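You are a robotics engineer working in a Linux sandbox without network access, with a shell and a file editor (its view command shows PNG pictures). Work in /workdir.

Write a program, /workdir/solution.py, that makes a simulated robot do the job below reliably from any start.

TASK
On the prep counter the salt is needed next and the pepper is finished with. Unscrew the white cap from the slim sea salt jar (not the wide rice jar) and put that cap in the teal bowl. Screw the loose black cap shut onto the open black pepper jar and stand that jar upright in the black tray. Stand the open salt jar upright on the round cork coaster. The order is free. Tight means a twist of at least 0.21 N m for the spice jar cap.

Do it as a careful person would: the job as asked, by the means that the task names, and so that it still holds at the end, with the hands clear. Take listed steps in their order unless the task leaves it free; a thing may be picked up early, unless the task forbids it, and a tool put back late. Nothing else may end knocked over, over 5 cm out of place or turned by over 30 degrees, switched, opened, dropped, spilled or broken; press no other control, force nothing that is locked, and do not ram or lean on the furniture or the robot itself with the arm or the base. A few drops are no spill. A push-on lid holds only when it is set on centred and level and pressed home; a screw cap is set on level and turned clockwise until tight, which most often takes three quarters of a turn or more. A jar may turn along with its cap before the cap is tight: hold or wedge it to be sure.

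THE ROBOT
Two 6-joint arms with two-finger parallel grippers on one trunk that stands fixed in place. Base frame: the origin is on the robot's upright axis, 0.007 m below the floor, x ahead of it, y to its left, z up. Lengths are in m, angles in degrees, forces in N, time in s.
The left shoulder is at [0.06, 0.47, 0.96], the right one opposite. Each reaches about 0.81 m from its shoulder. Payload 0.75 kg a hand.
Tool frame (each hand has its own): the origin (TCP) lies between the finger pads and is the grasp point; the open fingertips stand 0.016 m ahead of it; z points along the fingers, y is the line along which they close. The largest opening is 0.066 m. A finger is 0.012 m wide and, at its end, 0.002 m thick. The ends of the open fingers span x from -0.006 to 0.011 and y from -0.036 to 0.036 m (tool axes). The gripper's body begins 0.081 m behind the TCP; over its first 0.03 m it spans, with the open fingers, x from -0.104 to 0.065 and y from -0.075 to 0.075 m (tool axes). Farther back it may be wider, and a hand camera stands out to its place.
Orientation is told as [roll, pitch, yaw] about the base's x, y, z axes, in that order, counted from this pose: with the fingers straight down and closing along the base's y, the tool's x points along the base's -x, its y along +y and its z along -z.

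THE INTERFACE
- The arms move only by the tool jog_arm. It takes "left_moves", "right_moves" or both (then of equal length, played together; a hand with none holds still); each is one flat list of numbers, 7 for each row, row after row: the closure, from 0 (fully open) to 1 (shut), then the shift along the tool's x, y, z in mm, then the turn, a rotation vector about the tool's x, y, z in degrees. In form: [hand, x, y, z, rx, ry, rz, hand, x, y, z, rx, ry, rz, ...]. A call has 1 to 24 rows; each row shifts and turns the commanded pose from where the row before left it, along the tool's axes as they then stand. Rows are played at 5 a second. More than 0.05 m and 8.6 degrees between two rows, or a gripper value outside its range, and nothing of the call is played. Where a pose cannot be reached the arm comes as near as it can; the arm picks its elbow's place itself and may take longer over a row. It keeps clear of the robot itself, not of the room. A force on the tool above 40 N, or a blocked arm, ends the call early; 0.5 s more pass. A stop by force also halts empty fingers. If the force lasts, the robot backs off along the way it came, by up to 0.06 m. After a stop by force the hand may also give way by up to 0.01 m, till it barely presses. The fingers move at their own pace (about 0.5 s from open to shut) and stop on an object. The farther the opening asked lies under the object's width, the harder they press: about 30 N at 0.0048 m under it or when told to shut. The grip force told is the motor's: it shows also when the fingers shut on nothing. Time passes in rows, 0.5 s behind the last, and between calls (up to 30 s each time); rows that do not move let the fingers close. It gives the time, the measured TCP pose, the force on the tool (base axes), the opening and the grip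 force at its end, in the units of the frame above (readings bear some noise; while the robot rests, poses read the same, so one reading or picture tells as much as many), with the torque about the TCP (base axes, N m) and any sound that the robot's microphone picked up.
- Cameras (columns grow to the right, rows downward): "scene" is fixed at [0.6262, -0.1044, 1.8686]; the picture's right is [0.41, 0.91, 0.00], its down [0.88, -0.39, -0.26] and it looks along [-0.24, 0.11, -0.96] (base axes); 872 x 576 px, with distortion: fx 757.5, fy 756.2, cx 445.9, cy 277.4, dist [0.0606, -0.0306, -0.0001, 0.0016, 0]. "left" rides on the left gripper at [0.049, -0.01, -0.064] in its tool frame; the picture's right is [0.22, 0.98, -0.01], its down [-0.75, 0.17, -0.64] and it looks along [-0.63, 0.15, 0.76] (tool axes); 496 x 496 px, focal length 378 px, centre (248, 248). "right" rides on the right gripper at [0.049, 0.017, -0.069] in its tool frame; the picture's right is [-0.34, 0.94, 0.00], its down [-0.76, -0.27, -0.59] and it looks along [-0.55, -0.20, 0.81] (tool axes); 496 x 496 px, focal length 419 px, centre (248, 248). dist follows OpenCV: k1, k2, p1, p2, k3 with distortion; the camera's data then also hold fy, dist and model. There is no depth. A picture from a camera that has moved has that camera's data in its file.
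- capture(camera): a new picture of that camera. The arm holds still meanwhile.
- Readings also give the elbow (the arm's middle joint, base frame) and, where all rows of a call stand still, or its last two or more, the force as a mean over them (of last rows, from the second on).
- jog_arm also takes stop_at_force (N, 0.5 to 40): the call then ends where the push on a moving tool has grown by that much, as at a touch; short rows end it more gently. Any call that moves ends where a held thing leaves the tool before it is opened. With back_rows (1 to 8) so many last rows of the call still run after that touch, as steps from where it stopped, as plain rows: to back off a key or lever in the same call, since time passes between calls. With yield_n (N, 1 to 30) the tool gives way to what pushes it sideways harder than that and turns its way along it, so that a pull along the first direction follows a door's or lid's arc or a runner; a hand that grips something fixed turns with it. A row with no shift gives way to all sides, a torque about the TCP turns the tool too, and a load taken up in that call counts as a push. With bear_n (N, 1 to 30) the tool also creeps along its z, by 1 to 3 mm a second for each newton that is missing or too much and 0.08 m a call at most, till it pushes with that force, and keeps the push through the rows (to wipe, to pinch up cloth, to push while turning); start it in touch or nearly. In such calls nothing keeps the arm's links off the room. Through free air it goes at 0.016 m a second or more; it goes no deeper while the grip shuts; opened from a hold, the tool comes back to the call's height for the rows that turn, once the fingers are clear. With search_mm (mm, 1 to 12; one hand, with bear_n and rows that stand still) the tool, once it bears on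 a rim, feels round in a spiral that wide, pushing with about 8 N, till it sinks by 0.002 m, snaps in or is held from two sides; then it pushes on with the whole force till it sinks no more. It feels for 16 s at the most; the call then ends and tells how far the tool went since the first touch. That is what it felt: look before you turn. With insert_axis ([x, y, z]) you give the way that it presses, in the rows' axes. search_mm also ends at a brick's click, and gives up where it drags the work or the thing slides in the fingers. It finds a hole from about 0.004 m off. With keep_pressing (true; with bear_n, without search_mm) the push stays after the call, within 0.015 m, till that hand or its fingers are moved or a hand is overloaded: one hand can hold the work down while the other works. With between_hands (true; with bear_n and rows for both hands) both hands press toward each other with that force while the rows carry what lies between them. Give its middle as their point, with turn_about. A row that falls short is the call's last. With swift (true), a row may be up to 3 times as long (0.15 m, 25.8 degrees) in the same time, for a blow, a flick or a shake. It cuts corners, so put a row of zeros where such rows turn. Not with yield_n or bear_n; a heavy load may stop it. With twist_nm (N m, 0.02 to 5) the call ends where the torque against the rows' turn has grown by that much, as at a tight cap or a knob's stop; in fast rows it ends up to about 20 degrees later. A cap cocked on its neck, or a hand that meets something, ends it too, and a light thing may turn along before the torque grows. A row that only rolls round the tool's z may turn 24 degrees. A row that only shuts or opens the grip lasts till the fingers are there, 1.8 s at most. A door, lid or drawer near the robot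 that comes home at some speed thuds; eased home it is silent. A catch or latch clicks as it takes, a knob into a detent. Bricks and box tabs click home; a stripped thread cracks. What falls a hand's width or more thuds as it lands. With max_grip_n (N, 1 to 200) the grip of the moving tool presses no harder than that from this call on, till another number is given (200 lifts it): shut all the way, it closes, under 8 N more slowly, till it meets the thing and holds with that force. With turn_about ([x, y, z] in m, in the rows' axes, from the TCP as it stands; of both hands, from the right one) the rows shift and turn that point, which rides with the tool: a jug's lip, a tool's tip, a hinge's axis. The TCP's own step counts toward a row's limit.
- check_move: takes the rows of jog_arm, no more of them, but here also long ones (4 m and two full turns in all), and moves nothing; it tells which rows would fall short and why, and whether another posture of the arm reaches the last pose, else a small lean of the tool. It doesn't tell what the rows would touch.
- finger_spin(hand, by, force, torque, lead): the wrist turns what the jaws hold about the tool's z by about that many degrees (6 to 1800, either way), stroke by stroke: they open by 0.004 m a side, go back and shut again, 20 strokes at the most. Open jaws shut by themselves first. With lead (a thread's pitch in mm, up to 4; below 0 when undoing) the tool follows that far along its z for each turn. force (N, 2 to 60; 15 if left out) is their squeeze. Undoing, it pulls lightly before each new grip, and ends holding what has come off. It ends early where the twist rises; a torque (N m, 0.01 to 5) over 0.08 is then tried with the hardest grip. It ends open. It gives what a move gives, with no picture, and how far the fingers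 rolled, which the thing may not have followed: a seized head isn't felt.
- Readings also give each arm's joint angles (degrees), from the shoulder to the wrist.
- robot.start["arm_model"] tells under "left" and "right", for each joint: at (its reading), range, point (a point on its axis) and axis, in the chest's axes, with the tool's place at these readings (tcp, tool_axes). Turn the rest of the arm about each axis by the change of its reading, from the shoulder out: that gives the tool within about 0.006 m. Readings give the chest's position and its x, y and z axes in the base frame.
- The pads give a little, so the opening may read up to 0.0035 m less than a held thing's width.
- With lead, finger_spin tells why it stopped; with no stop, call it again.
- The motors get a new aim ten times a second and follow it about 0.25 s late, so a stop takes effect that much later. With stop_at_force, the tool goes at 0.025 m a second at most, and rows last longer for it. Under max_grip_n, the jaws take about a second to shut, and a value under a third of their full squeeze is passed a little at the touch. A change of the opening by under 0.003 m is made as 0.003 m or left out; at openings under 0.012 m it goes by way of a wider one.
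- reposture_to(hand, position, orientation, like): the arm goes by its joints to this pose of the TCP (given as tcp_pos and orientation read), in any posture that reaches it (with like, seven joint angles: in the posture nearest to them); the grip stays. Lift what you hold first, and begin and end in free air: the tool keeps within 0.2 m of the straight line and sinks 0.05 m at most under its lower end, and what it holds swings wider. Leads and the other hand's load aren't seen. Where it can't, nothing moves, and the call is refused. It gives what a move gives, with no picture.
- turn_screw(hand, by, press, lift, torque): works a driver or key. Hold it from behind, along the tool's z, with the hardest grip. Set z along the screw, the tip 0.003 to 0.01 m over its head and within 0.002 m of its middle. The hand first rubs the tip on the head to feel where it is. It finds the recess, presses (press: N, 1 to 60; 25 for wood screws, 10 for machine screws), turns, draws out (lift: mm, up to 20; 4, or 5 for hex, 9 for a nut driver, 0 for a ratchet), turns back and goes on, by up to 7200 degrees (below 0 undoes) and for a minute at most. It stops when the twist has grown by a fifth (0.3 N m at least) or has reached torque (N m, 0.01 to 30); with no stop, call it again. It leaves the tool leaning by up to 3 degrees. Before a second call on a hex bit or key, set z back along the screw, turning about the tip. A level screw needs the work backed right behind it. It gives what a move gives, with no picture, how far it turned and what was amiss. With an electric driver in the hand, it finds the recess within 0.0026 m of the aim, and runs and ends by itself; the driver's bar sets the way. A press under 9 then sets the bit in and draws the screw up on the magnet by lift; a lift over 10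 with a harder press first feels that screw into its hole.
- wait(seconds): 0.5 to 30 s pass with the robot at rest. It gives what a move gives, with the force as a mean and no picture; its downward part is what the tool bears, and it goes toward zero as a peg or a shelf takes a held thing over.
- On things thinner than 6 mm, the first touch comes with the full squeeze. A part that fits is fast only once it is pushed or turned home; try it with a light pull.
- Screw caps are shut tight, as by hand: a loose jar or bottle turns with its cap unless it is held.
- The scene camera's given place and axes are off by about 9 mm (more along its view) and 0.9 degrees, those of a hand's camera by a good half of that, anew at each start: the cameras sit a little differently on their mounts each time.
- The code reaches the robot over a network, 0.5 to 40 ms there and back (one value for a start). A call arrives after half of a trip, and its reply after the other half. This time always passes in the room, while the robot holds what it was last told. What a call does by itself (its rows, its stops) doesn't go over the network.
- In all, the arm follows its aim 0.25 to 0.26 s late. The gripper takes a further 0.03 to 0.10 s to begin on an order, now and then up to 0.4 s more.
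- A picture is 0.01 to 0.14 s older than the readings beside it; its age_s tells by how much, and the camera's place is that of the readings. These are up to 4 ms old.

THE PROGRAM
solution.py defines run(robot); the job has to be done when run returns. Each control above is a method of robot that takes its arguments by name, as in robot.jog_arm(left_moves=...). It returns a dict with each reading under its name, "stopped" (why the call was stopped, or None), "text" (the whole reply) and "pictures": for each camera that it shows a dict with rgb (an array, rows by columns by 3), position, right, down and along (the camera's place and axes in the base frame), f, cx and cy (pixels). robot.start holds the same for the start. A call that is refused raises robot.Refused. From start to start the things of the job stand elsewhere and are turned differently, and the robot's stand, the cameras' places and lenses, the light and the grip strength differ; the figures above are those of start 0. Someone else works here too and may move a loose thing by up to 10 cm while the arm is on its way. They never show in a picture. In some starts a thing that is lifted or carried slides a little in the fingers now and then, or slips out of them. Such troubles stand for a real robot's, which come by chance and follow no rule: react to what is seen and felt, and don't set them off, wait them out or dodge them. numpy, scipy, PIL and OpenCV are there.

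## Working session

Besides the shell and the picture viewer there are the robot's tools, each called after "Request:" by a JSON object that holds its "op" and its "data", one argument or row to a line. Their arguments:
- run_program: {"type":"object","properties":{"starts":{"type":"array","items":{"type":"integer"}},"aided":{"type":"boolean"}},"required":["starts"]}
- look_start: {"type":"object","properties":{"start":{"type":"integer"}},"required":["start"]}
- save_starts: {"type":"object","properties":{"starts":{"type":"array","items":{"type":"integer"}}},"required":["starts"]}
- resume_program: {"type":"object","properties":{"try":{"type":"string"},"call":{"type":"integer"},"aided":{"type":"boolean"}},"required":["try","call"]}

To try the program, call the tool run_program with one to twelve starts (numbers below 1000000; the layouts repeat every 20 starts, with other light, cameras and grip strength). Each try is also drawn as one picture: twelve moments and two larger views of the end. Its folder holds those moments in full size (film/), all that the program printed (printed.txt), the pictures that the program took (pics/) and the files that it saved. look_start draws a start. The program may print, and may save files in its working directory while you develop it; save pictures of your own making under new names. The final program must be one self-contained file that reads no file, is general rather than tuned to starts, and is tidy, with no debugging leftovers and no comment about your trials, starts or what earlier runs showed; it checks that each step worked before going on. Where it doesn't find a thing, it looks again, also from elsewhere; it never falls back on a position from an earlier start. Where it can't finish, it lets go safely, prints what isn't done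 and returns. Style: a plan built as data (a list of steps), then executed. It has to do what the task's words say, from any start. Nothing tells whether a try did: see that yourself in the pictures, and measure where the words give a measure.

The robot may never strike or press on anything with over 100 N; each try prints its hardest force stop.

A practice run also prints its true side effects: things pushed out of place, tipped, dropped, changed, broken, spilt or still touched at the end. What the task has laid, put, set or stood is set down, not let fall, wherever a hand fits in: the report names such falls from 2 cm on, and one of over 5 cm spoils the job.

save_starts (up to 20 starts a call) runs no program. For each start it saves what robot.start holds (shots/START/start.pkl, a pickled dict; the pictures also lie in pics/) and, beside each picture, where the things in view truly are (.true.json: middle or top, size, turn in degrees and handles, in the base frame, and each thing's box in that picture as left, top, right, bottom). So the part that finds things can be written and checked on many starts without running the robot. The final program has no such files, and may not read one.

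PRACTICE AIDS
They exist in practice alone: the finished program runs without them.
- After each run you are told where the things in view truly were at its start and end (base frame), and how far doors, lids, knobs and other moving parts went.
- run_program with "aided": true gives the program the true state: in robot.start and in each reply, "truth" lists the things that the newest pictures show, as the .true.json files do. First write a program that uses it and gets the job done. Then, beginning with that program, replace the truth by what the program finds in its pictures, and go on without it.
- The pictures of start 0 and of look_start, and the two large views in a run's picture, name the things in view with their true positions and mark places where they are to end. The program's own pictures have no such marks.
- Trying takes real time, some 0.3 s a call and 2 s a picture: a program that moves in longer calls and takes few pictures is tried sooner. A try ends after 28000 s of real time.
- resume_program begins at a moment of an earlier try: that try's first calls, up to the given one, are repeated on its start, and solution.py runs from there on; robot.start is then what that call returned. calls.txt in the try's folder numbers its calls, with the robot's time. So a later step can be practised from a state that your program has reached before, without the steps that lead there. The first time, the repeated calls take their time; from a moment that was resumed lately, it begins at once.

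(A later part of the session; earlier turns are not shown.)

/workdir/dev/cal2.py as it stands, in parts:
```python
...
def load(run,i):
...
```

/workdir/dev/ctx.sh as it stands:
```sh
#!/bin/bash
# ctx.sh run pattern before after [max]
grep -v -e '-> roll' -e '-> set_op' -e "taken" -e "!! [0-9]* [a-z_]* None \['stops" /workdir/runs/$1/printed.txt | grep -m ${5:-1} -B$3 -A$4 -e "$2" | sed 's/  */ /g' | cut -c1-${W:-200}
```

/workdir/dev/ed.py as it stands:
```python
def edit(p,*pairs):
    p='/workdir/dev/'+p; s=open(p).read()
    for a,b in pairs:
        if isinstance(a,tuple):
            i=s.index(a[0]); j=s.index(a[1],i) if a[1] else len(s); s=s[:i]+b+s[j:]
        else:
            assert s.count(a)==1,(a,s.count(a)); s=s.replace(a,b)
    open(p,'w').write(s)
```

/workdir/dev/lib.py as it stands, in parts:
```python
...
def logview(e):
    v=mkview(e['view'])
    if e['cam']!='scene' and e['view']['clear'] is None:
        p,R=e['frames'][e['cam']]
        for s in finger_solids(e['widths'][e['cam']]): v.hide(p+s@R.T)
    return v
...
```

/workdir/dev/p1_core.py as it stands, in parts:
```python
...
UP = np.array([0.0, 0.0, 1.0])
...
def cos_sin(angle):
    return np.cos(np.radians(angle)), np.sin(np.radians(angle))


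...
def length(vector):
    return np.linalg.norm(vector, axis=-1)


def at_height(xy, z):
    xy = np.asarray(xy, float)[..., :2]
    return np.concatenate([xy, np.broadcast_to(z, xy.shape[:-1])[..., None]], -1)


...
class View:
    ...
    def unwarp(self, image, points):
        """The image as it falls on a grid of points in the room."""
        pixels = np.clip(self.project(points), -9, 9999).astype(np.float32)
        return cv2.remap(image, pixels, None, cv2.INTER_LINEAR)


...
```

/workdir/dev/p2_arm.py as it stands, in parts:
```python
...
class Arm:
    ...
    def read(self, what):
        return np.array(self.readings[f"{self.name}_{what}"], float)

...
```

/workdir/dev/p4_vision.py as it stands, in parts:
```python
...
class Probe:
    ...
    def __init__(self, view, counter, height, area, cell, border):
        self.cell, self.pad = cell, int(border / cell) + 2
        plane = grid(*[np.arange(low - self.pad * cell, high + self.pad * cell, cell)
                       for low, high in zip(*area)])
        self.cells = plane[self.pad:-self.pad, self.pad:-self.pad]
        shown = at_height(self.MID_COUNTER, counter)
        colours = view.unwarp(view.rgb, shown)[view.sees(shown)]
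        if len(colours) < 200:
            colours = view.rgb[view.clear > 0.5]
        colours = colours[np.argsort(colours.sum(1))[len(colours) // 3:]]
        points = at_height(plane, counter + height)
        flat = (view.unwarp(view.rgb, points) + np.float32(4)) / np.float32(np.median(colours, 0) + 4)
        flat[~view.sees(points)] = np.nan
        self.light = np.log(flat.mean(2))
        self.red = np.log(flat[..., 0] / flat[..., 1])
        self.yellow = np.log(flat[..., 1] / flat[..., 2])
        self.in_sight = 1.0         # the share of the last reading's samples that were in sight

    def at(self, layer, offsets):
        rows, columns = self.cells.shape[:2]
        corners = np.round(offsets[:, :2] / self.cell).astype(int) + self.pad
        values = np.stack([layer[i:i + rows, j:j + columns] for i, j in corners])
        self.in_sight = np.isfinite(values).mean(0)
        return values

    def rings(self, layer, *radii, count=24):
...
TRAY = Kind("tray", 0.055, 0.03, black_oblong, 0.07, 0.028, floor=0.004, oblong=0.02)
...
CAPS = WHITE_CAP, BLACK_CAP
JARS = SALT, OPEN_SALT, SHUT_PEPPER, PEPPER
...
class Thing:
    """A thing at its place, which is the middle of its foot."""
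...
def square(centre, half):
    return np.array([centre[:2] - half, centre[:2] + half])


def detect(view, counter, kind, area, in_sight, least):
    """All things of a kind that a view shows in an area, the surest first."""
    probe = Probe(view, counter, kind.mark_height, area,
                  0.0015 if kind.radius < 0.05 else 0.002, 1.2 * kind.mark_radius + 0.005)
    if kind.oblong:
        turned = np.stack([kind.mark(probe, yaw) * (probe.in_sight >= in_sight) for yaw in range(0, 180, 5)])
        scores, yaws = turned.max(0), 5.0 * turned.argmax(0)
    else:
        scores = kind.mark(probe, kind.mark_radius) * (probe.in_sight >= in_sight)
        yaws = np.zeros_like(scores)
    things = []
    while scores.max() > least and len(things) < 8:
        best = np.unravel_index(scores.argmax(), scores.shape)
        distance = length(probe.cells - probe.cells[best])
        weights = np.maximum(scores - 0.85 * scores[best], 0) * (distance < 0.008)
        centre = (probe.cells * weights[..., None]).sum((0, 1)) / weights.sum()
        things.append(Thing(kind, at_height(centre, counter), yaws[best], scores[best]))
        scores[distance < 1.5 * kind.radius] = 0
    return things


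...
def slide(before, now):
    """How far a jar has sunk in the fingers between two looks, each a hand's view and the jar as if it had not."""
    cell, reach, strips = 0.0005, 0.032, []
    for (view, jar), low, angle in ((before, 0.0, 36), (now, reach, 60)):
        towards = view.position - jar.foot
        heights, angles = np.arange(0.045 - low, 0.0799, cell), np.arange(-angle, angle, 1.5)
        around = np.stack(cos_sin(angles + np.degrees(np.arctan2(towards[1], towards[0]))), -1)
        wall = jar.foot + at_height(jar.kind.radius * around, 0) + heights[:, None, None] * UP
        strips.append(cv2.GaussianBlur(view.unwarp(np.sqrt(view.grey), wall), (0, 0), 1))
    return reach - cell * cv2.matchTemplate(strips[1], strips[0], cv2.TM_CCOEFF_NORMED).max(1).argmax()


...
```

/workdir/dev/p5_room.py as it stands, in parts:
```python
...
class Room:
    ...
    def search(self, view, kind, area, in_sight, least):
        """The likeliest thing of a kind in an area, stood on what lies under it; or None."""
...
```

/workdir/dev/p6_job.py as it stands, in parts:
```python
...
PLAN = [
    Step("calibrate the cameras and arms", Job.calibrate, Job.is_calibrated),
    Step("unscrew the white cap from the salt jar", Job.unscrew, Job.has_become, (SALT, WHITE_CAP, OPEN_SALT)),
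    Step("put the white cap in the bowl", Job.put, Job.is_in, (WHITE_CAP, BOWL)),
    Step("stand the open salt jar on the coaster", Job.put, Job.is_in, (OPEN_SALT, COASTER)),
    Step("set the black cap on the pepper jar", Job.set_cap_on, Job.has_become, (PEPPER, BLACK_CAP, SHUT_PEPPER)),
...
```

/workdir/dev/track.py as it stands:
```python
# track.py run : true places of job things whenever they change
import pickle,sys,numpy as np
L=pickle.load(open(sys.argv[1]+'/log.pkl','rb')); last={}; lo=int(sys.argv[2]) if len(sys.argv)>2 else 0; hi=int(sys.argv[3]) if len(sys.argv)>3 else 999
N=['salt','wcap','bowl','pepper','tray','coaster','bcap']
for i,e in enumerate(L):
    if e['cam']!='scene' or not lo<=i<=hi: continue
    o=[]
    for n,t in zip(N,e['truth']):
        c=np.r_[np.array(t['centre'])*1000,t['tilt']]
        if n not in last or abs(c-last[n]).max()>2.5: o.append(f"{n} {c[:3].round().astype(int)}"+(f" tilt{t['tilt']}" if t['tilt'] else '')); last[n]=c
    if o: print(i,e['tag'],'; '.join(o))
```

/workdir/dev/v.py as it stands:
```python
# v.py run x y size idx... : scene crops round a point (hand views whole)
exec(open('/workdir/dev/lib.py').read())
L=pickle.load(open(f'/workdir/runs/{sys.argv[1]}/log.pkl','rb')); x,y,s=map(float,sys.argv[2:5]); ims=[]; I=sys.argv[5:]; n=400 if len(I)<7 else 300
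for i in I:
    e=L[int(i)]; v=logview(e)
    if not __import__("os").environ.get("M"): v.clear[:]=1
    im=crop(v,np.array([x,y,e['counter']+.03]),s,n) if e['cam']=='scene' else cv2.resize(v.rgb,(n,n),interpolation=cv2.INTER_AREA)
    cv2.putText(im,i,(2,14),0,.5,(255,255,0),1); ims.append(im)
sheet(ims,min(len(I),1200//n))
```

```bash
cd /workdir
cat > dev/tslide.py <<'E'
exec(open('/workdir/dev/lib.py').read())
import re,os
def pairs():
    P=[]
    for run in sorted(glob.glob('/workdir/runs/02[7-9]_*')+glob.glob('/workdir/runs/0[3-9]?_*')):
        if not os.path.exists(run+'/log.pkl'): continue
        L=pickle.load(open(run+'/log.pkl','rb')); T=open(run+'/printed.txt').read().split('\n'); ref=None
        for n,l in enumerate(T):
            if '.pick_up' in l: ref=None; kind=[k for k in CAPS+JARS if f'.pick_up {k.name} O' in l][0]
            if l.startswith('slide') and kind in JARS:
                i=int(T[n-1].split()[1]); e=L[i]; p,R=e['frames'][e['cam']]
                t=sorted([t for t in e['truth'] or [] if t['name']=='spice jar'],key=lambda t:length(t['centre']-p))
                if not t or length(t[0]['centre']-p)>.06: continue
                z=t[0]['centre'][2]-p[2]
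                if ref is None: off=R.T@(-.53*kind.height*UP); z0=z; ref=(logview(e),Thing(kind,p+R@off)); w0=e['widths'][e['cam']]; continue
                P.append((run[-11:],i,ref,(logview(e),Thing(kind,p+R@off)),z0-z,t[0]['tilt'],e['widths'][e['cam']]-w0))
    return P
if __name__=='__main__':
    P=pairs(); print(len(P))
    def variant(lo,hi,ang,s1,s2):
        def f(before,now):
            cell, reach, strips = 0.0005, 0.032, []
            for (view, jar), low, angle in ((before, 0.0, ang), (now, reach, ang+24)):
                towards = view.position - jar.foot
                heights, angles = np.arange(lo - low, hi-1e-4, cell), np.arange(-angle, angle, 1.5)
                around = np.stack(cos_sin(angles + np.degrees(np.arctan2(towards[1], towards[0]))), -1)
                wall = jar.foot + at_height(jar.kind.radius * around, 0) + heights[:, None, None] * UP
                a=view.unwarp(np.sqrt(view.grey), wall); strips.append(cv2.GaussianBlur(a, (0, 0), s1)-(cv2.GaussianBlur(a,(0,0),s2) if s2 else 0))
            m=cv2.matchTemplate(strips[1], strips[0], cv2.TM_CCOEFF_NORMED).max(1)
            return reach-cell*m.argmax(),m.max(),m[-10:].max()
        return f
    true=np.array([p[4] for p in P]); big=true>.005
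    print('true',(true[big]*1000).round(),[p[5] for p,b in zip(P,big) if b],(np.array([p[6] for p in P])[big]*1000).round(1))
    for a in((.045,.08,36,1,0),(.045,.08,36,1,4),(.04,.07,36,1,0),(.04,.07,36,1,4),(.035,.07,36,1.5,8),(.03,.072,30,1,6)):
        r=np.array([variant(*a)(p[2],p[3]) for p in P])
        print(a,'\n est',(r[big,0]*1000).round(),'\n best',r[big,1].min().round(2),'at0',r[big,2].max().round(2),'| still: est',r[~big,0].max(),'at0',np.sort(r[~big,2])[:3])
E
python dev/tslide.py; cat > dev/b8.py <<'E'
exec(open('/workdir/dev/lib.py').read())
e=pickle.load(open('/workdir/runs/027_start32/log.pkl','rb'))[13]; v=logview(e); z=e['counter']
print([(t.foot,t.yaw,t.score) for t in detect(v,z,TRAY,square(np.array([.517,.271]),.12),.55,.4)])
E
python dev/b8.py; grep -B1 "^Could.*tray is not" runs/027_start3[678]/printed.txt | grep -o 'start3.\|tray \[[^;]*;' | uniq | tr '\n' ' '
```

```text
277
true [14. 24. 24. 24. 24. 26. 27. 26. 26. 26. 26. 27. 26. 22. 22. 22. 25. 25. 24. 24. 24. 15. 15.  6.  7.  7.  7.  9.  8.  8.  9.] [3, 1, 1, 1, 4, 1, 1, 1, 1, 1, 2, 1, 1, 12, 11, 11, 4, 4, 9, 9, 6, 1, 2, 3, 3, 3, 4, 4, 1, 1, 1] [-1.1  0.2  0.   0.  -0.8 -1.9 -2.4 -2.4 -2.4 -2.4 -2.4 -2.4 -2.4 -2.5 -2.5 -2.5 -0.8 -0.8 -0.8 -0.8 -0.8  0.   0.  -0.2 -0.2 -0.2 -0.2 -0.2 -0.3 -0.3 -0.3]
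(0.045, 0.08, 36, 1, 0) 
 est [17. 23. 22. 23. 22.  0.  0.  0.  0.  0.  0.  0.  0. 31. 31. 31.  1.  1.  1.  1.  1. 15. 16.  7.  7.  6.  6. 10.  7.  7.  7.] 
 best 0.28 at0 0.78 | still: est 0.017 at0 [0.46 0.66 0.68]
(0.045, 0.08, 36, 1, 4) 
 est [17. 24. 22. 23. 22. 30. 30. 30.  6.  6. 29.  7.  6. 31. 31. 31.  1.  1.  1.  1.  1.  1. 16.  8.  8.  8.  8. 12.  8.  8.  8.] 
 best 0.37 at0 0.61 | still: est 0.004 at0 [0.52 0.54 0.56]
(0.04, 0.07, 36, 1, 0) 
 est [17. 23. 22. 23. 23.  0.  0.  0.  0.  0.  0.  0.  0. 31. 31. 31. 25. 25. 24. 23. 24. 16. 16.  8.  8.  8.  8. 11.  8.  7.  8.] 
 best 0.59 at0 0.77 | still: est 0.0155 at0 [0.23 0.26 0.34]
(0.04, 0.07, 36, 1, 4) 
 est [17. 24. 22. 23. 23. 30. 30. 30. 30. 30. 30. 30. 30. 31. 31. 31. 25. 25. 24. 24. 25. 16. 16.  8.  8.  8.  8. 11.  8.  8.  8.] 
 best 0.5 at0 0.34 | still: est 0.0045000000000000005 at0 [0.61 0.61 0.61]
(0.035, 0.07, 36, 1.5, 8) 
 est [17. 23. 22. 23. 23. 30. 30. 30. 29. 30. 29. 30. 29. 31. 31. 31. 25. 25. 24. 23. 25. 16. 16.  8.  8.  8.  8. 31.  7.  7.  7.] 
 best 0.33 at0 0.41 | still: est 0.004 at0 [0.5  0.52 0.53]
(0.03, 0.072, 30, 1, 6) 
 est [17. 24. 22. 23. 23. 30. 30. 30. 29. 30. 29. 30. 29. 31. 31. 31. 25. 25. 24. 24. 25. 16. 16.  8.  8.  8.  8. 30.  8.  8.  8.] 
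 best 0.34 at0 0.4 | still: est 0.0045000000000000005 at0 [0.41 0.5  0.51]
[(array([0.63, 0.28, 0.9 ]), np.float64(20.0), np.float64(0.8)), (array([0.62, 0.37, 0.9 ]), np.float64(170.0), np.float64(0.4137380599975586))]
start36 tray [424. 226.] s0.78 e[39.8 15.9]; start36 tray [423. 225.] s1.00 e[39.3 15.5]; start36 tray [424. 225.] s1.00 e[40.2 15.3]; start36 tray [424. 225.] s1.00 e[40.2 15.4]; start36 start37 tray [463. 232.] s0.87 e[ 0.2 -6. ]; start37 start38 
```

```bash
cd /workdir && python - <<'E'
exec(open('/workdir/dev/ed.py').read())
edit('p4_vision.py',('np.arange(0.045 - low, 0.0799, cell)','np.arange(0.04 - low, 0.0699, cell)'),
('''        strips.append(cv2.GaussianBlur(view.unwarp(np.sqrt(view.grey), wall), (0, 0), 1))
''','''        label = view.unwarp(np.sqrt(view.grey), wall)
        strips.append(cv2.GaussianBlur(label, (0, 0), 1) - cv2.GaussianBlur(label, (0, 0), 4))
'''),
('''        self.in_sight = 1.0         # the share of the last reading's samples that were in sight''','''        self.in_sight = 1.0         # the least share of a reading's samples that were in sight'''),
('''        self.in_sight = np.isfinite(values).mean(0)
        return values
''','''        self.in_sight = np.minimum(self.in_sight, np.isfinite(values).mean(0))
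        return values

    def scores(self, mark, shape, least_sight):
        """How well each cell shows a mark; 0 where too little of it is in sight."""
        self.in_sight = 1.0
        return mark(self, shape) * (self.in_sight >= least_sight)
'''),
('kind.mark(probe, yaw) * (probe.in_sight >= in_sight)','probe.scores(kind.mark, yaw, in_sight)'),
('kind.mark(probe, kind.mark_radius) * (probe.in_sight >= in_sight)','probe.scores(kind.mark, kind.mark_radius, in_sight)'))
E
python dev/b8.py; python dev/track.py runs/027_start27 45 99 | cut -c1-110;  W=120 dev/ctx.sh 027_start27 '!! 658' 14 0 1 | grep -v survey; python - <<'E'
import glob,re
# when do slides come: time since grip, leg number
for f in sorted(glob.glob('/workdir/runs/027_*/printed.txt')):
    o=[]
    for l in open(f):
        m=re.search(r'#\d+ t(\d+)',l)
        if m: t=int(m.group(1))
        if '.pick_up' in l: o.append('|'+l.split('.pick_up ')[1].split(' O')[0].replace(' jar','')+':'); n=-1
        if l.startswith('slide'):
            n+=1; s=float(l.split()[1]); o.append('.' if s<2 else '%d'%s)
    print(f[-14:-12],''.join(x if len(x)==1 and x=='.' else ' '+x for x in o))
E
```

```text
[(array([0.62, 0.37, 0.9 ]), np.float64(170.0), np.float64(0.4137380599975586))]
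46 #400 salt [561 -88 950]; wcap [675 245 912]; bowl [665 251 923]; pepper [ 425 -136  948]; tray [388 278 912
49 #427 bcap [ 479 -165  978] tilt4
50 #430 pepper [388 278 912]; tray [559 -90 900]; coaster [ 425 -135 1035] tilt5; bcap [ 669 -177  910]
51 #530 pepper [ 422 -133  948]; tray [388 278 912]; coaster [559 -90 900]; bcap [555 550 951]
52 #534 bcap [ 422 -133  994]
56 #552 pepper [414 -52 975] tilt1; bcap [ 414  -52 1022] tilt1
59 #557 pepper [411  29 978] tilt1; bcap [ 411   30 1024] tilt1
62 #564 pepper [401 112 980]; bcap [ 400  112 1027]
63 #584 pepper [401 111 948]; bcap [555 550 951]
65 #589 bcap [401 111 994]
69 #610 pepper [339 159 951] tilt12; bcap [331 163 996] tilt12
72 #615 pepper [370 150 979] tilt11; bcap [ 362  153 1024] tilt11
73 #637 pepper [380 144 948]; bcap [555 550 951]
75 #642 bcap [380 144 994]
78 #665 pepper [405 303 924] tilt90; bcap [383 343 924] tilt90
 descend left 1.6 -0.8 [ 0.1 0.6 -1.3] -0.2 [ 2.4 -1.1 5.9]
 -> descend False
 err [0.1 0.6 0. ] [-0.2 0.4 -0.1] F [ 2.4 -1.1 5.9] T [ 0.14 0.26 -0.21] w 65.9 
 #653 t712 left.set_opening 0
 err [0.7 0.2 0.1] [-0.4 0.2 -0.1] F [ 2.7 -0.5 7.2] T [ 0.24 0.18 -0.18] w 44.6 
 view 76 left
slide 0.0
#655 t714 .set_down left P([388.8 278.8 955.1] 55/0/-40) tray
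 #655 t714 .carry left P([388.8 278.8 955.1] 55/0/-40) tray
 #655 t714 left.glide P([380.3 146.2 999.1] 55/0/-40)
 err [-2.4 2.2 -2.2] [0.6 0.6 0.2] F [ 1.7 -1.2 -10.2] T [-0.22 -0.29 0.2 ] w 44.6 
 view 77 left
slide 0.0
 #657 t716 left.glide P([384.6 212.5 999.1] 55/0/-40)
 !! 658 jog_arm stopped in row 6 (left hand): the held thing left the tool; the commanded pose is now the measured one [
20  |salt:. 17 |salt:.. 23.. |salt:.. 22 |open salt:....... |black cap: |pepper:... |black cap: |shut pepper:...........
22  |open salt:..... |black cap: |pepper:..... |black cap: |shut pepper:...........
27  |salt:..... |open salt:......... |black cap: |black cap: |shut pepper:...... 18 |shut pepper:.. 30.. |shut pepper:.. |shut pepper: |shut pepper:
31  |salt:..... |open salt:....... |black cap: |pepper:..... |black cap: |shut pepper:.........
32  |salt:... |open salt:....... |open salt:..... |black cap: |pepper:.. 15 |black cap: |shut pepper:...........
33  |open salt:....... |black cap: |pepper:..... |black cap: |shut pepper:...........
34  |salt:... |open salt:....... |black cap: |pepper:....... |black cap: |shut pepper:.........
35  |salt:..... |open salt:.. 4 3 4 4 3 |black cap: |black cap: |shut pepper:.............
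36  |salt:....... |open salt:..... |black cap: |pepper:.......... 7... 3 |black cap: |black cap: |black cap: |black cap: |black cap: |black cap: |shut pepper:.......
37  |open salt:..... |open salt:..... |black cap: |pepper:..... |black cap: |shut pepper:...........
38  |salt:..... |open salt:....... |black cap: |pepper:....... |black cap: |shut pepper:. 7.. |shut pepper:...........
39  |salt:... |open salt:....... |black cap: |pepper:....... |black cap: |shut pepper:.......
```

```bash
cd /workdir
cat > dev/capslip.py <<'E'
exec(open('/workdir/dev/lib.py').read())
for run in sys.argv[1:]:
    L=pickle.load(open(run+'/log.pkl','rb')); o=[]; last=None
    for i,e in enumerate(L):
        got=None
        for a,(p,R) in e['frames'].items():
            for t in e['truth'] or []:
                if t['name']=='spice jar cap' and length(t['centre']-p)<.03 and e['widths'][a]<.043:
                    got=(t['size'][0],'%d,%d'%tuple((R.T@(t['centre']-p)*1000).round()[[0,2]])+'/%d'%t['tilt'])
        if got: o.append(('' if last==got[0] else '| w ' if got[0]<.04 else '| b ')+got[1])
        last=got and got[0]
    print(run[-2:],' '.join(o))
E
python dev/capslip.py runs/027_* runs/026_start2[0179]
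```

```text
20 | w -9,-25/3 -9,-25/3 | w -11,-12/1 -11,-12/1 -11,-12/1 -11,-12/1 -11,-12/1 | w -10,-12/4 -10,-12/4 | w 2,12/17 0,11/16 -1,11/27 -1,11/34 | b 6,9/2 5,9/1 6,10/0 | b 0,8/0 0,9/1 0,11/5 | b -12,-11/1 -12,-11/1 -12,-11/1 -13,-11/1 -12,-11/1 -12,-11/1 -13,-11/1 -12,-11/2 -12,-11/2 -12,-11/1 -12,-11/1 -12,-11/1
22 | w 1,9/16 1,10/19 1,10/31 2,10/40 | b 4,10/1 5,11/0 5,11/0 | b 1,9/0 0,9/4
27 | w -29,-3/0 -29,-3/0 -29,-3/0 2,10/12 2,11/14 1,11/25 1,11/31 | b 7,10/8 7,10/9 7,10/0 | b -1,9/4 1,10/5 | b 1,-24/12 1,-24/12 1,-24/11 2,-23/11 2,-23/11
31 | w 1,11/19 1,11/24 1,12/37 2,11/50 | b 3,10/1 3,9/0 4,10/0 4,10/1 | b -1,10/0 -1,10/0 -1,8/3
32 | w 2,9/17 1,9/19 2,9/24 1,9/35 1,8/40 | b 5,10/1 5,9/1 5,9/2 | b 2,9/0 1,9/0 0,10/7
33 | w 3,11/16 2,9/15 0,10/24 -2,10/32 | b 0,8/1 0,8/0 | b -2,9/1 -2,9/0 -1,9/0
34 | w 0,10/17 0,10/19 0,9/30 0,9/39 | b 5,10/1 5,10/1 | b 1,9/1 1,8/0 1,8/1
35 | w 0,11/13 0,11/24 0,11/37 0,11/51 | b 7,9/1 7,9/0 7,8/0 | b 1,8/0 1,7/1 0,8/1 0,8/4
36 | w 0,11/15 0,11/16 0,11/27 1,11/34 | b 8,8/1 8,7/1 8,7/2 9,8/7 8,7/5 | b 0,10/4 -1,10/3 0,10/1 | b 0,9/3 1,9/1 1,8/1 0,11/8
37 | w 2,11/14 2,10/17 2,10/24 1,11/31 0,11/43 | b 0,9/1 -1,9/0 -1,9/0 | b 0,8/0 0,9/0 0,8/0 1,9/0
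38 | w 2,10/17 2,11/22 2,11/34 2,11/45 | b 0,9/1 -1,9/0 | b -2,10/1 -2,11/0 -1,10/0 0,10/0
39 | w 0,12/15 0,12/14 0,12/26 0,11/32 | b 1,9/0 | b 2,8/0 1,7/5
20 | w 3,11/15 1,10/16 0,10/27 -1,10/34 | b 5,9/1 5,9/1 6,10/1 | b -1,9/0 0,8/0 0,7/6
21 | w 2,11/15 2,12/21 2,12/33 1,11/46 | b 0,8/1 | b 0,9/0 0,9/0 0,9/8 1,9/1
27 | w 2,11/10 3,10/13 2,12/24 2,12/31 | b 6,9/8 7,8/10 6,9/1 | b 0,9/1 1,10/6
29 | w 0,11/15 0,11/15 0,11/25 1,11/32 | b 3,10/1 4,11/0 4,12/0 | b 1,9/0 0,9/0
```

```bash
cd /workdir && cat > dev/carrystat.py <<'E'
import glob,re,sys,numpy as np
E=[]
for f in sys.argv[1:]:
    L=open(f+'/printed.txt').read().split('\n'); inc=False; prev=None
    for n,l in enumerate(L):
        if '.carry' in l: inc=True; prev=None
        elif re.search(r'\.(descend|seat|recover|clear_hands)',l): inc=False
        elif inc and '.glide' in l and 'err' in L[n+1]:
            p=np.array(re.findall(r'\[([^\]]*)\]',l)[0].split(),float); e=np.array(re.findall(r'\[([^\]]*)\]',L[n+1])[0].split(),float)
            if prev is not None:
                k=0 if np.linalg.norm((p-prev)[:2])>5 else 1 if p[2]<prev[2]-2 else 2
                E.append((k,*e))
            prev=p
E=np.array(E)
for k,n in enumerate(('level','down')):
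    q=E[E[:,0]==k]; print(n,len(q),'z',np.percentile(q[:,3],[0,2,10,50,90,100]).round(1),'xy',np.percentile(np.hypot(q[:,1],q[:,2]),[50,90,100]).round(1))
E
python dev/carrystat.py runs/027_*; for s in 37 38; do python dev/track.py runs/027_start$s 1 30 | grep tray | head -1 | cut -c1-150; W=110 dev/ctx.sh 027_start$s 'Could.*tray is not' 9 0 1 | grep -v -e survey -e err -e slide; done; grep -h "^measure" runs/027_*/printed.txt | sed 's/  */ /g' | awk '{k=$2$3; n[k]++; print}' | sort | awk 'NR%3==0' | cut -c1-100; for d in runs/027_*; do awk '/\.seat/{s=1} s&&/\.descend/{n++} /\.tighten/{s=0} END{printf "%d ",n}' $d/printed.txt; done
```

```text
level 261 z [-3.8 -2.  -0.1  4.1  9.5 14.2] xy [1.9 3.5 6.4]
down 21 z [ 2.1  2.1  2.2  4.8  8.7 13.9] xy [1.6 2.4 2.9]
1 #71 salt [433 129 956]; wcap [433 129 998]; bowl [676 130 937]; pepper [ 469 -249  961]; tray [383 267 925]; coaster [501 -99 913]; bcap [644 318 93
 view 15 right
 #227 t268 right.glide P([456.7 50.9 976.5] 30/0/-20)
 view 16 right
 view 17 scene
Could not stand the open salt jar on the coaster: the tray is not where it was.
1 #71 salt [381 -59 945]; wcap [381 -59 987]; bowl [639  43 925]; pepper [ 378 -347  950]; tray [396 212 913]; coaster [ 472 -151  902]; bcap [ 382 -2
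 -> steady [left P([345.1 89.6 999.3] 90/-96/0)]
 #135 t149 .inspect left salt jar P([345.1 89.6 999.3] 90/-96/0) 0.036
 #135 t149 .hover left salt jar P([345.1 89.6 999.3] 90/84/0) 0.066
 #135 t149 left.swing P([ 345.1 89.6 1083.3] 76/84/0)
 #137 t151 left.set_opening 0.066
 view 12 scene
Could not unscrew the white cap from the salt jar: the tray is not where it was.
measure black cap [-0.12 0.423 -1.75 ] 20 120 140 contrast [0.8 0.59]
measure black cap [-0.403 -0.43 -1.281] 6 98 140 contrast [0.81 0.63]
measure black cap [-0.657 -0.1 0.564] 4 127 140 contrast [0.96 0.57]
measure black cap [-1.098 -0.249 -0.88 ] 7 116 140 contrast [0.91 0.59]
measure black cap [-1.939 1.717 -1.024] 10 117 140 contrast [0.8 0.56]
measure pepper jar [ 0.27 -0.115 -0.446] -1 219 334 contrast [0.64 0.26]
measure pepper jar [-0.059 -1.031 -0.274] 0 268 334 contrast [0.67 0.35]
measure pepper jar [-0.971 1.409 -1.007] -2 201 334 contrast [0.48 0.33]
measure pepper jar [-1.534 -0.1 -1.149] 2 219 334 contrast [0.49 0.35]
measure salt jar [ 0.661 -0.253 0.363] 0 86 86 contrast [1. 0.67]
measure salt jar [ 2.169 -2.278 -0.216] -2 83 86 contrast [0.96 0.61]
measure salt jar [-0.385 0.684 0.017] 3 85 86 contrast [1. 0.85]
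measure salt jar [-1.661 1.851 -0.828] 3 77 86 contrast [1. 0.71]
9 3 7 6 4 3 3 3 4 3 5 3 
```

```bash
cd /workdir && for d in runs/027_*; do awk '/\.seat/{s=1} s&&/\.descend/{n++} /set_opening/{s=0} END{printf "%d ",n}' $d/printed.txt; done; echo; for d in runs/027_*; do grep -o '[a-z ]* \[[^]]*\] s0.[0-4][0-9]' $d/printed.txt | sed "s/\[.*\]//;s/survey//;s/^/${d: -2}/" ; done | sed 's/\(s0..\)./\1/' | sort | uniq -c; grep -h '> twist' runs/027_*/printed.txt | sed 's/  */ /g;s/ 0\./ ./g' | grep ' \.[2-9]' | cut -c11-80 | paste - - | column -t -s$'\t'; for d in runs/027_*; do grep -c '> twist' $d/printed.txt; done | tr '\n' ' '
```

```text
6 1 1 4 1 1 1 1 1 1 1 1 
      1 20     black cap  s0.3
      1 22 tray  s0.3
     13 27 shut pepper jar  s0.0
      1 27 tray  s0.3
      1 27 tray  s0.4
      1 31         black cap  s0.3
      2 31     black cap  s0.0
      1 32 coaster  s0.4
      3 34 pepper jar  s0.4
5 5 5 5 5 5 5 5 5 5 5 5 bash: column: command not found
```

```bash
cd /workdir && grep -h '> twist' runs/027_*/printed.txt | sed 's/  */ /g;s/ -\?0\./ ./g' | grep ' \.[2-9]' | cut -c11-60 | paste - - ; for s in 20 31; do awk '/\.seat/{s=1;print} s&&/\.descend/{print} s&&/^ *descend/{l=$0} s&&/-> descend/{print l} /set_opening/{s=0}' runs/027_start$s/printed.txt | sed 's/  */ /g' | cut -c1-110; grep '^measure [bp]' runs/027_start$s/printed.txt; done; grep -B1 'black cap [^;]*s0.00' runs/027_start31/printed.txt | cut -c1-80
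```

```text
[0 .41 .36 .3 .18 .02 .01 .03 .03 .03 .01]	[0 .11 .26 .3 .33 .37 .52]
[0 .5 .45 .37 .27 .2 .05 .03 .02 .02 .03 0]	[0 .07 .25 .34 .41 .42]
[0 .42 .33 .28 .19 .04 .01 .02 .04 .06 .04]	[0 .08 .25 .34 .33 .36 .36 .4 .55]
[0 .38 .33 .25 .24 .11 .02 .06 .08 .03 .05 .08]	[0 .1 .26 .3 .39 .37 .47]
[0 .47 .48 .41 .29 .2 .01 .02 .01 .04 0 .06]	[0 .14 .27 .3 .38 .39 .46]
[0 .53 .41 .35 .22 .17 .02 .05 .03 .05 .05 .02]	[0 .17 .33 .37 .36 .44]
[0 .43 .35 .29 .14 .04 .04 .01 0 .04 .02]	[0 .1 .26 .35 .41 .38 .63]
[0 .43 .38 .22 .19 .04 .04 .05 .02 .04 .03]	[0 .08 .23 .27 .28 .39 .39 .38 .38 .6]
[0 .43 .39 .25 .13 .07 .06 .01 .04 .03 .07]	[0 .09 .24 .34 .33 .39 .64]
[0 .41 .41 .34 .24 .2 .05 .05 .05 .04 .01 .01]	[0 .13 .27 .37 .41 .57]
[0 .47 .44 .36 .33 .22 .13 .03 .02 .05 .07 .05]	[0 .07 .26 .33 .38 .38 .43]
[0 .42 .35 .32 .19 .04 0 .04 .08 .01 .05]	[0 .1 .29 .33 .35 .37 .53]
#586 t646 .seat right P([ 421.4 -147.3 1014.3] 90/41/0)
 #587 t647 right.descend P([ 421.4 -147.3 1014.3] 90/41/0) 0.016
 descend right 1.6 1.6 [ 0. -0.1 16.3] -0.4 [ 6.5 6. 19.3]
 #604 t664 right.descend P([ 422.7 -147.3 1014.3] 90/41/0) 0.016
 descend right 1.6 1.5 [ 0. -0.2 16.1] 0.2 [ 0.8 0.4 12.2]
 #621 t681 right.descend P([ 422.1 -146.2 1014.3] 90/41/0) 0.016
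 descend right 1.6 1.5 [ 0.4 -0.2 16.1] 0.2 [ 3.3 3.8 16.4]
 #639 t699 right.descend P([ 420.8 -146.2 1014.3] 90/41/0) 0.016
 descend right 1.6 1.3 [ 0.8 0.6 16. ] 0.2 [-3.3 -2.9 12.3]
 #658 t718 right.descend P([ 420.1 -147.3 1014.3] 90/41/0) 0.016
 descend right 1.6 1.5 [ 0.3 0.6 16.3] -0.4 [ 9.3 8.6 15.3]
 #673 t733 right.descend P([ 420.8 -148.4 1014.3] 90/41/0) 0.016
 descend right 1.6 1.6 [ 0.2 -0. 4.6] -0.4 [ 3.3 2.9 12.2]
measure pepper jar [-0.603 -1.556  0.258] -3 225 334 contrast [0.56 0.41]
measure black cap [0.481 0.409 0.271] 9 125 140 contrast [0.95 0.59]
#476 t520 .seat right P([ 388.3 -165. 1006.4] 90/46/0)
 #477 t521 right.descend P([ 388.3 -165. 1006.4] 90/46/0) 0.016
 descend right 1.6 1.6 [ 0.2 0.6 12. ] -0.4 [ 8.2 7.9 14.9]
 #493 t537 right.descend P([ 389.6 -165. 1006.4] 90/46/0) 0.016
 descend right 1.6 1.6 [ 0.2 0.7 11.6] 0.6 [ 9.4 9.7 17.6]
 #509 t552 right.descend P([ 389. -163.8 1006.4] 90/46/0) 0.016
 descend right 1.6 0.6 [-0. 0.4 11.6] 0.4 [11.9 10.3 17. ]
 #524 t567 right.descend P([ 387.7 -163.8 1006.4] 90/46/0) 0.016
 descend right 1.6 -0.8 [ 0.7 -0.3 0.5] 0.5 [ 5.8 5.8 11.8]
measure pepper jar [-0.278 -2.233  0.135] -3 245 334 contrast [0.59 0.27]
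measure black cap [ 0.403  0.868 -0.313] 11 117 140 contrast [0.93 0.62]
    view 39 scene
    survey black cap [ 420. -269.] s0.00 e[0.7 0. ]; pepper jar [ 444. -219.] s0
    view 40 scene
    survey black cap [ 420. -269.] s0.00 e[0.7 0. ]; pepper jar [ 444. -219.] s0
```

```bash
cd /workdir
cat > dev/seatchk.py <<'E'
exec(open('/workdir/dev/lib.py').read())
import re
for run in sys.argv[1:]:
    L=pickle.load(open(run+'/log.pkl','rb')); T=open(run+'/printed.txt').read().split('\n')
    n=[i for i,l in enumerate(T) if '.seat' in l][0]; vec=lambda l,k=0:np.array(re.findall(r'\[([^\]\[]*)\]',l)[k].split(),float)
    goal=vec(T[n]); arm=T[n].split('.seat ')[1].split()[0]
    i=int([l for l in T[:n] if re.match(r' *view \d+ scene',l)][-1].split()[1]); e=L[i]; p,R=e['frames'][arm]
    jar=min(e['truth'],key=lambda t:length(np.array(t.get('centre',[9,9,9]))*1000-goal+[0,0,57])); cap=min(e['truth'],key=lambda t:length(np.array(t.get('centre',[9,9,9]))-p))
    zs=[]
    for k,l in enumerate(T[n:]):
        if 'set_opening' in l: break
        if '-> descend' in l: zs.append(vec(T[n+k-1])[2])
    pk=[i for i,l in enumerate(T[:n]) if 'set_opening 0' in l and l.rstrip().endswith(' 0')][-1]
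    print(run[-11:],'goal-jar',goal[:2]-np.array(jar['centre'][:2])*1000,'tilt',jar['tilt'],'cap in tool',(R.T@(cap['centre']-p)*1000).round(1),'pick err',vec(T[pk-1]),vec(T[pk+2]),np.array(zs))
E
python dev/seatchk.py runs/026_* runs/027_*
```

```text
026_start20 goal-jar [0.4 1.4] tilt 1 cap in tool [-0.4 -1.3  7.4] pick err [-0.5  0.1  0. ] [-0.6  0.1 -0.2] [1.1]
026_start21 goal-jar [0.3 1.5] tilt 0 cap in tool [ 0.7 -1.3  8.8] pick err [-0.  -0.5  0. ] [ 0.1 -0.7 -0.5] [0.8]
026_start23 goal-jar [0.3 0.5] tilt 0 cap in tool [ 0.2 -0.6  9.6] pick err [0.6 0.2 0. ] [ 0.5  0.1 -0. ] [1.8]
026_start24 goal-jar [0.3 0.1] tilt 0 cap in tool [ 0.6 -0.4  9.2] pick err [-0.4 -0.6  0. ] [-0.6 -0.5 -0.3] [11.2  0.5]
026_start25 goal-jar [ 0.1 -1. ] tilt 0 cap in tool [-0.9  0.9  8.3] pick err [0.3 0.  0. ] [ 0.4 -0.1 -0.2] [0.7]
026_start26 goal-jar [-1.6  0.5] tilt 4 cap in tool [-0.5 -0.5  7. ] pick err [0.3 0.3 0. ] [ 0.6  0.2 -0.6] [11.5 10.6 11.3 11.9 12.   0.3]
026_start27 goal-jar [1.2 2.6] tilt 6 cap in tool [ 0.6 -1.2  9.5] pick err [-0.9 -0.3  0. ] [-1.1 -0.3 -0.2] [1.4]
026_start28 goal-jar [-1.3  1.6] tilt 0 cap in tool [-1.6 -1.1  8.6] pick err [-0.4  0.   0. ] [-0.5  0.  -0.2] [0.9]
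026_start29 goal-jar [-0.6 -1.7] tilt 0 cap in tool [-0.4  1.9  8.8] pick err [0.5 0.2 0. ] [ 0.6  0.2 -0.5] [1.]
026_start30 goal-jar [0.2 0.8] tilt 0 cap in tool [-0.8 -0.4  8.5] pick err [-0.3  0.3  0. ] [ 0.   0.  -0.4] [2.]
027_start20 goal-jar [0.4 0.7] tilt 0 cap in tool [ 0.2 -0.5 11.4] pick err [ 0.1 -0.2  0. ] [-0.4 -0.4 -0.5] [16.3 16.1 16.1 16.  16.3  4.6]
027_start22 goal-jar [-0.5 -1.8] tilt 0 cap in tool [0.2 1.6 9. ] pick err [-0.5 -0.6  0. ] [-0.1 -0.1 -0.1] [1.8]
027_start27 goal-jar [0.3 0.3] tilt 5 cap in tool [ 0.6 -0.3  9.6] pick err [-0.5 -0.3  0. ] [-0.3 -0.2 -0.2] [2.4]
027_start31 goal-jar [-0.7  0. ] tilt 0 cap in tool [-1.3 -0.1  8.1] pick err [-0.5  0.2  0. ] [-0.5  0.2 -0.7] [12.  11.6 11.6  0.5]
027_start32 goal-jar [ 0.6 -1.6] tilt 0 cap in tool [0.5 1.5 9.7] pick err [ 1.  -0.5  0. ] [ 1.2 -0.6 -0.2] [1.5]
027_start33 goal-jar [-1.2  0.5] tilt 0 cap in tool [-1.  -0.   9.3] pick err [-0.2  0.5  0. ] [-0.1  0.5 -0.2] [3.]
027_start34 goal-jar [ 1.1 -1. ] tilt 0 cap in tool [1.3 1.  8.4] pick err [-0.3 -0.1  0. ] [ 0.2 -0.1 -0.2] [0.9]
027_start35 goal-jar [ 0.4 -0.1] tilt 0 cap in tool [-0.5  0.6  7.8] pick err [-0.5  0.2  0. ] [-0.4  0.2 -0.5] [0.5]
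027_start36 goal-jar [-0.6  0. ] tilt 0 cap in tool [ 0.3 -0.8 11.1] pick err [-0.3  0.4  0. ] [-0.3  0.4  0. ] [3.2]
027_start37 goal-jar [ 0.3 -0.2] tilt 0 cap in tool [ 0.7 -0.6  9.2] pick err [0.4 0.3 0. ] [ 0.4  0.3 -0.2] [1.3]
027_start38 goal-jar [-0.3  0.9] tilt 0 cap in tool [ 0.4 -0.3 10.4] pick err [0.1 0.5 0. ] [ 0.4  0.3 -0.2] [2.4]
027_start39 goal-jar [-1.8 -0.6] tilt 5 cap in tool [0.5 1.4 7.4] pick err [-0.9 -0.5  0. ] [-0.2 -0.7 -0.3] [3.1]
```

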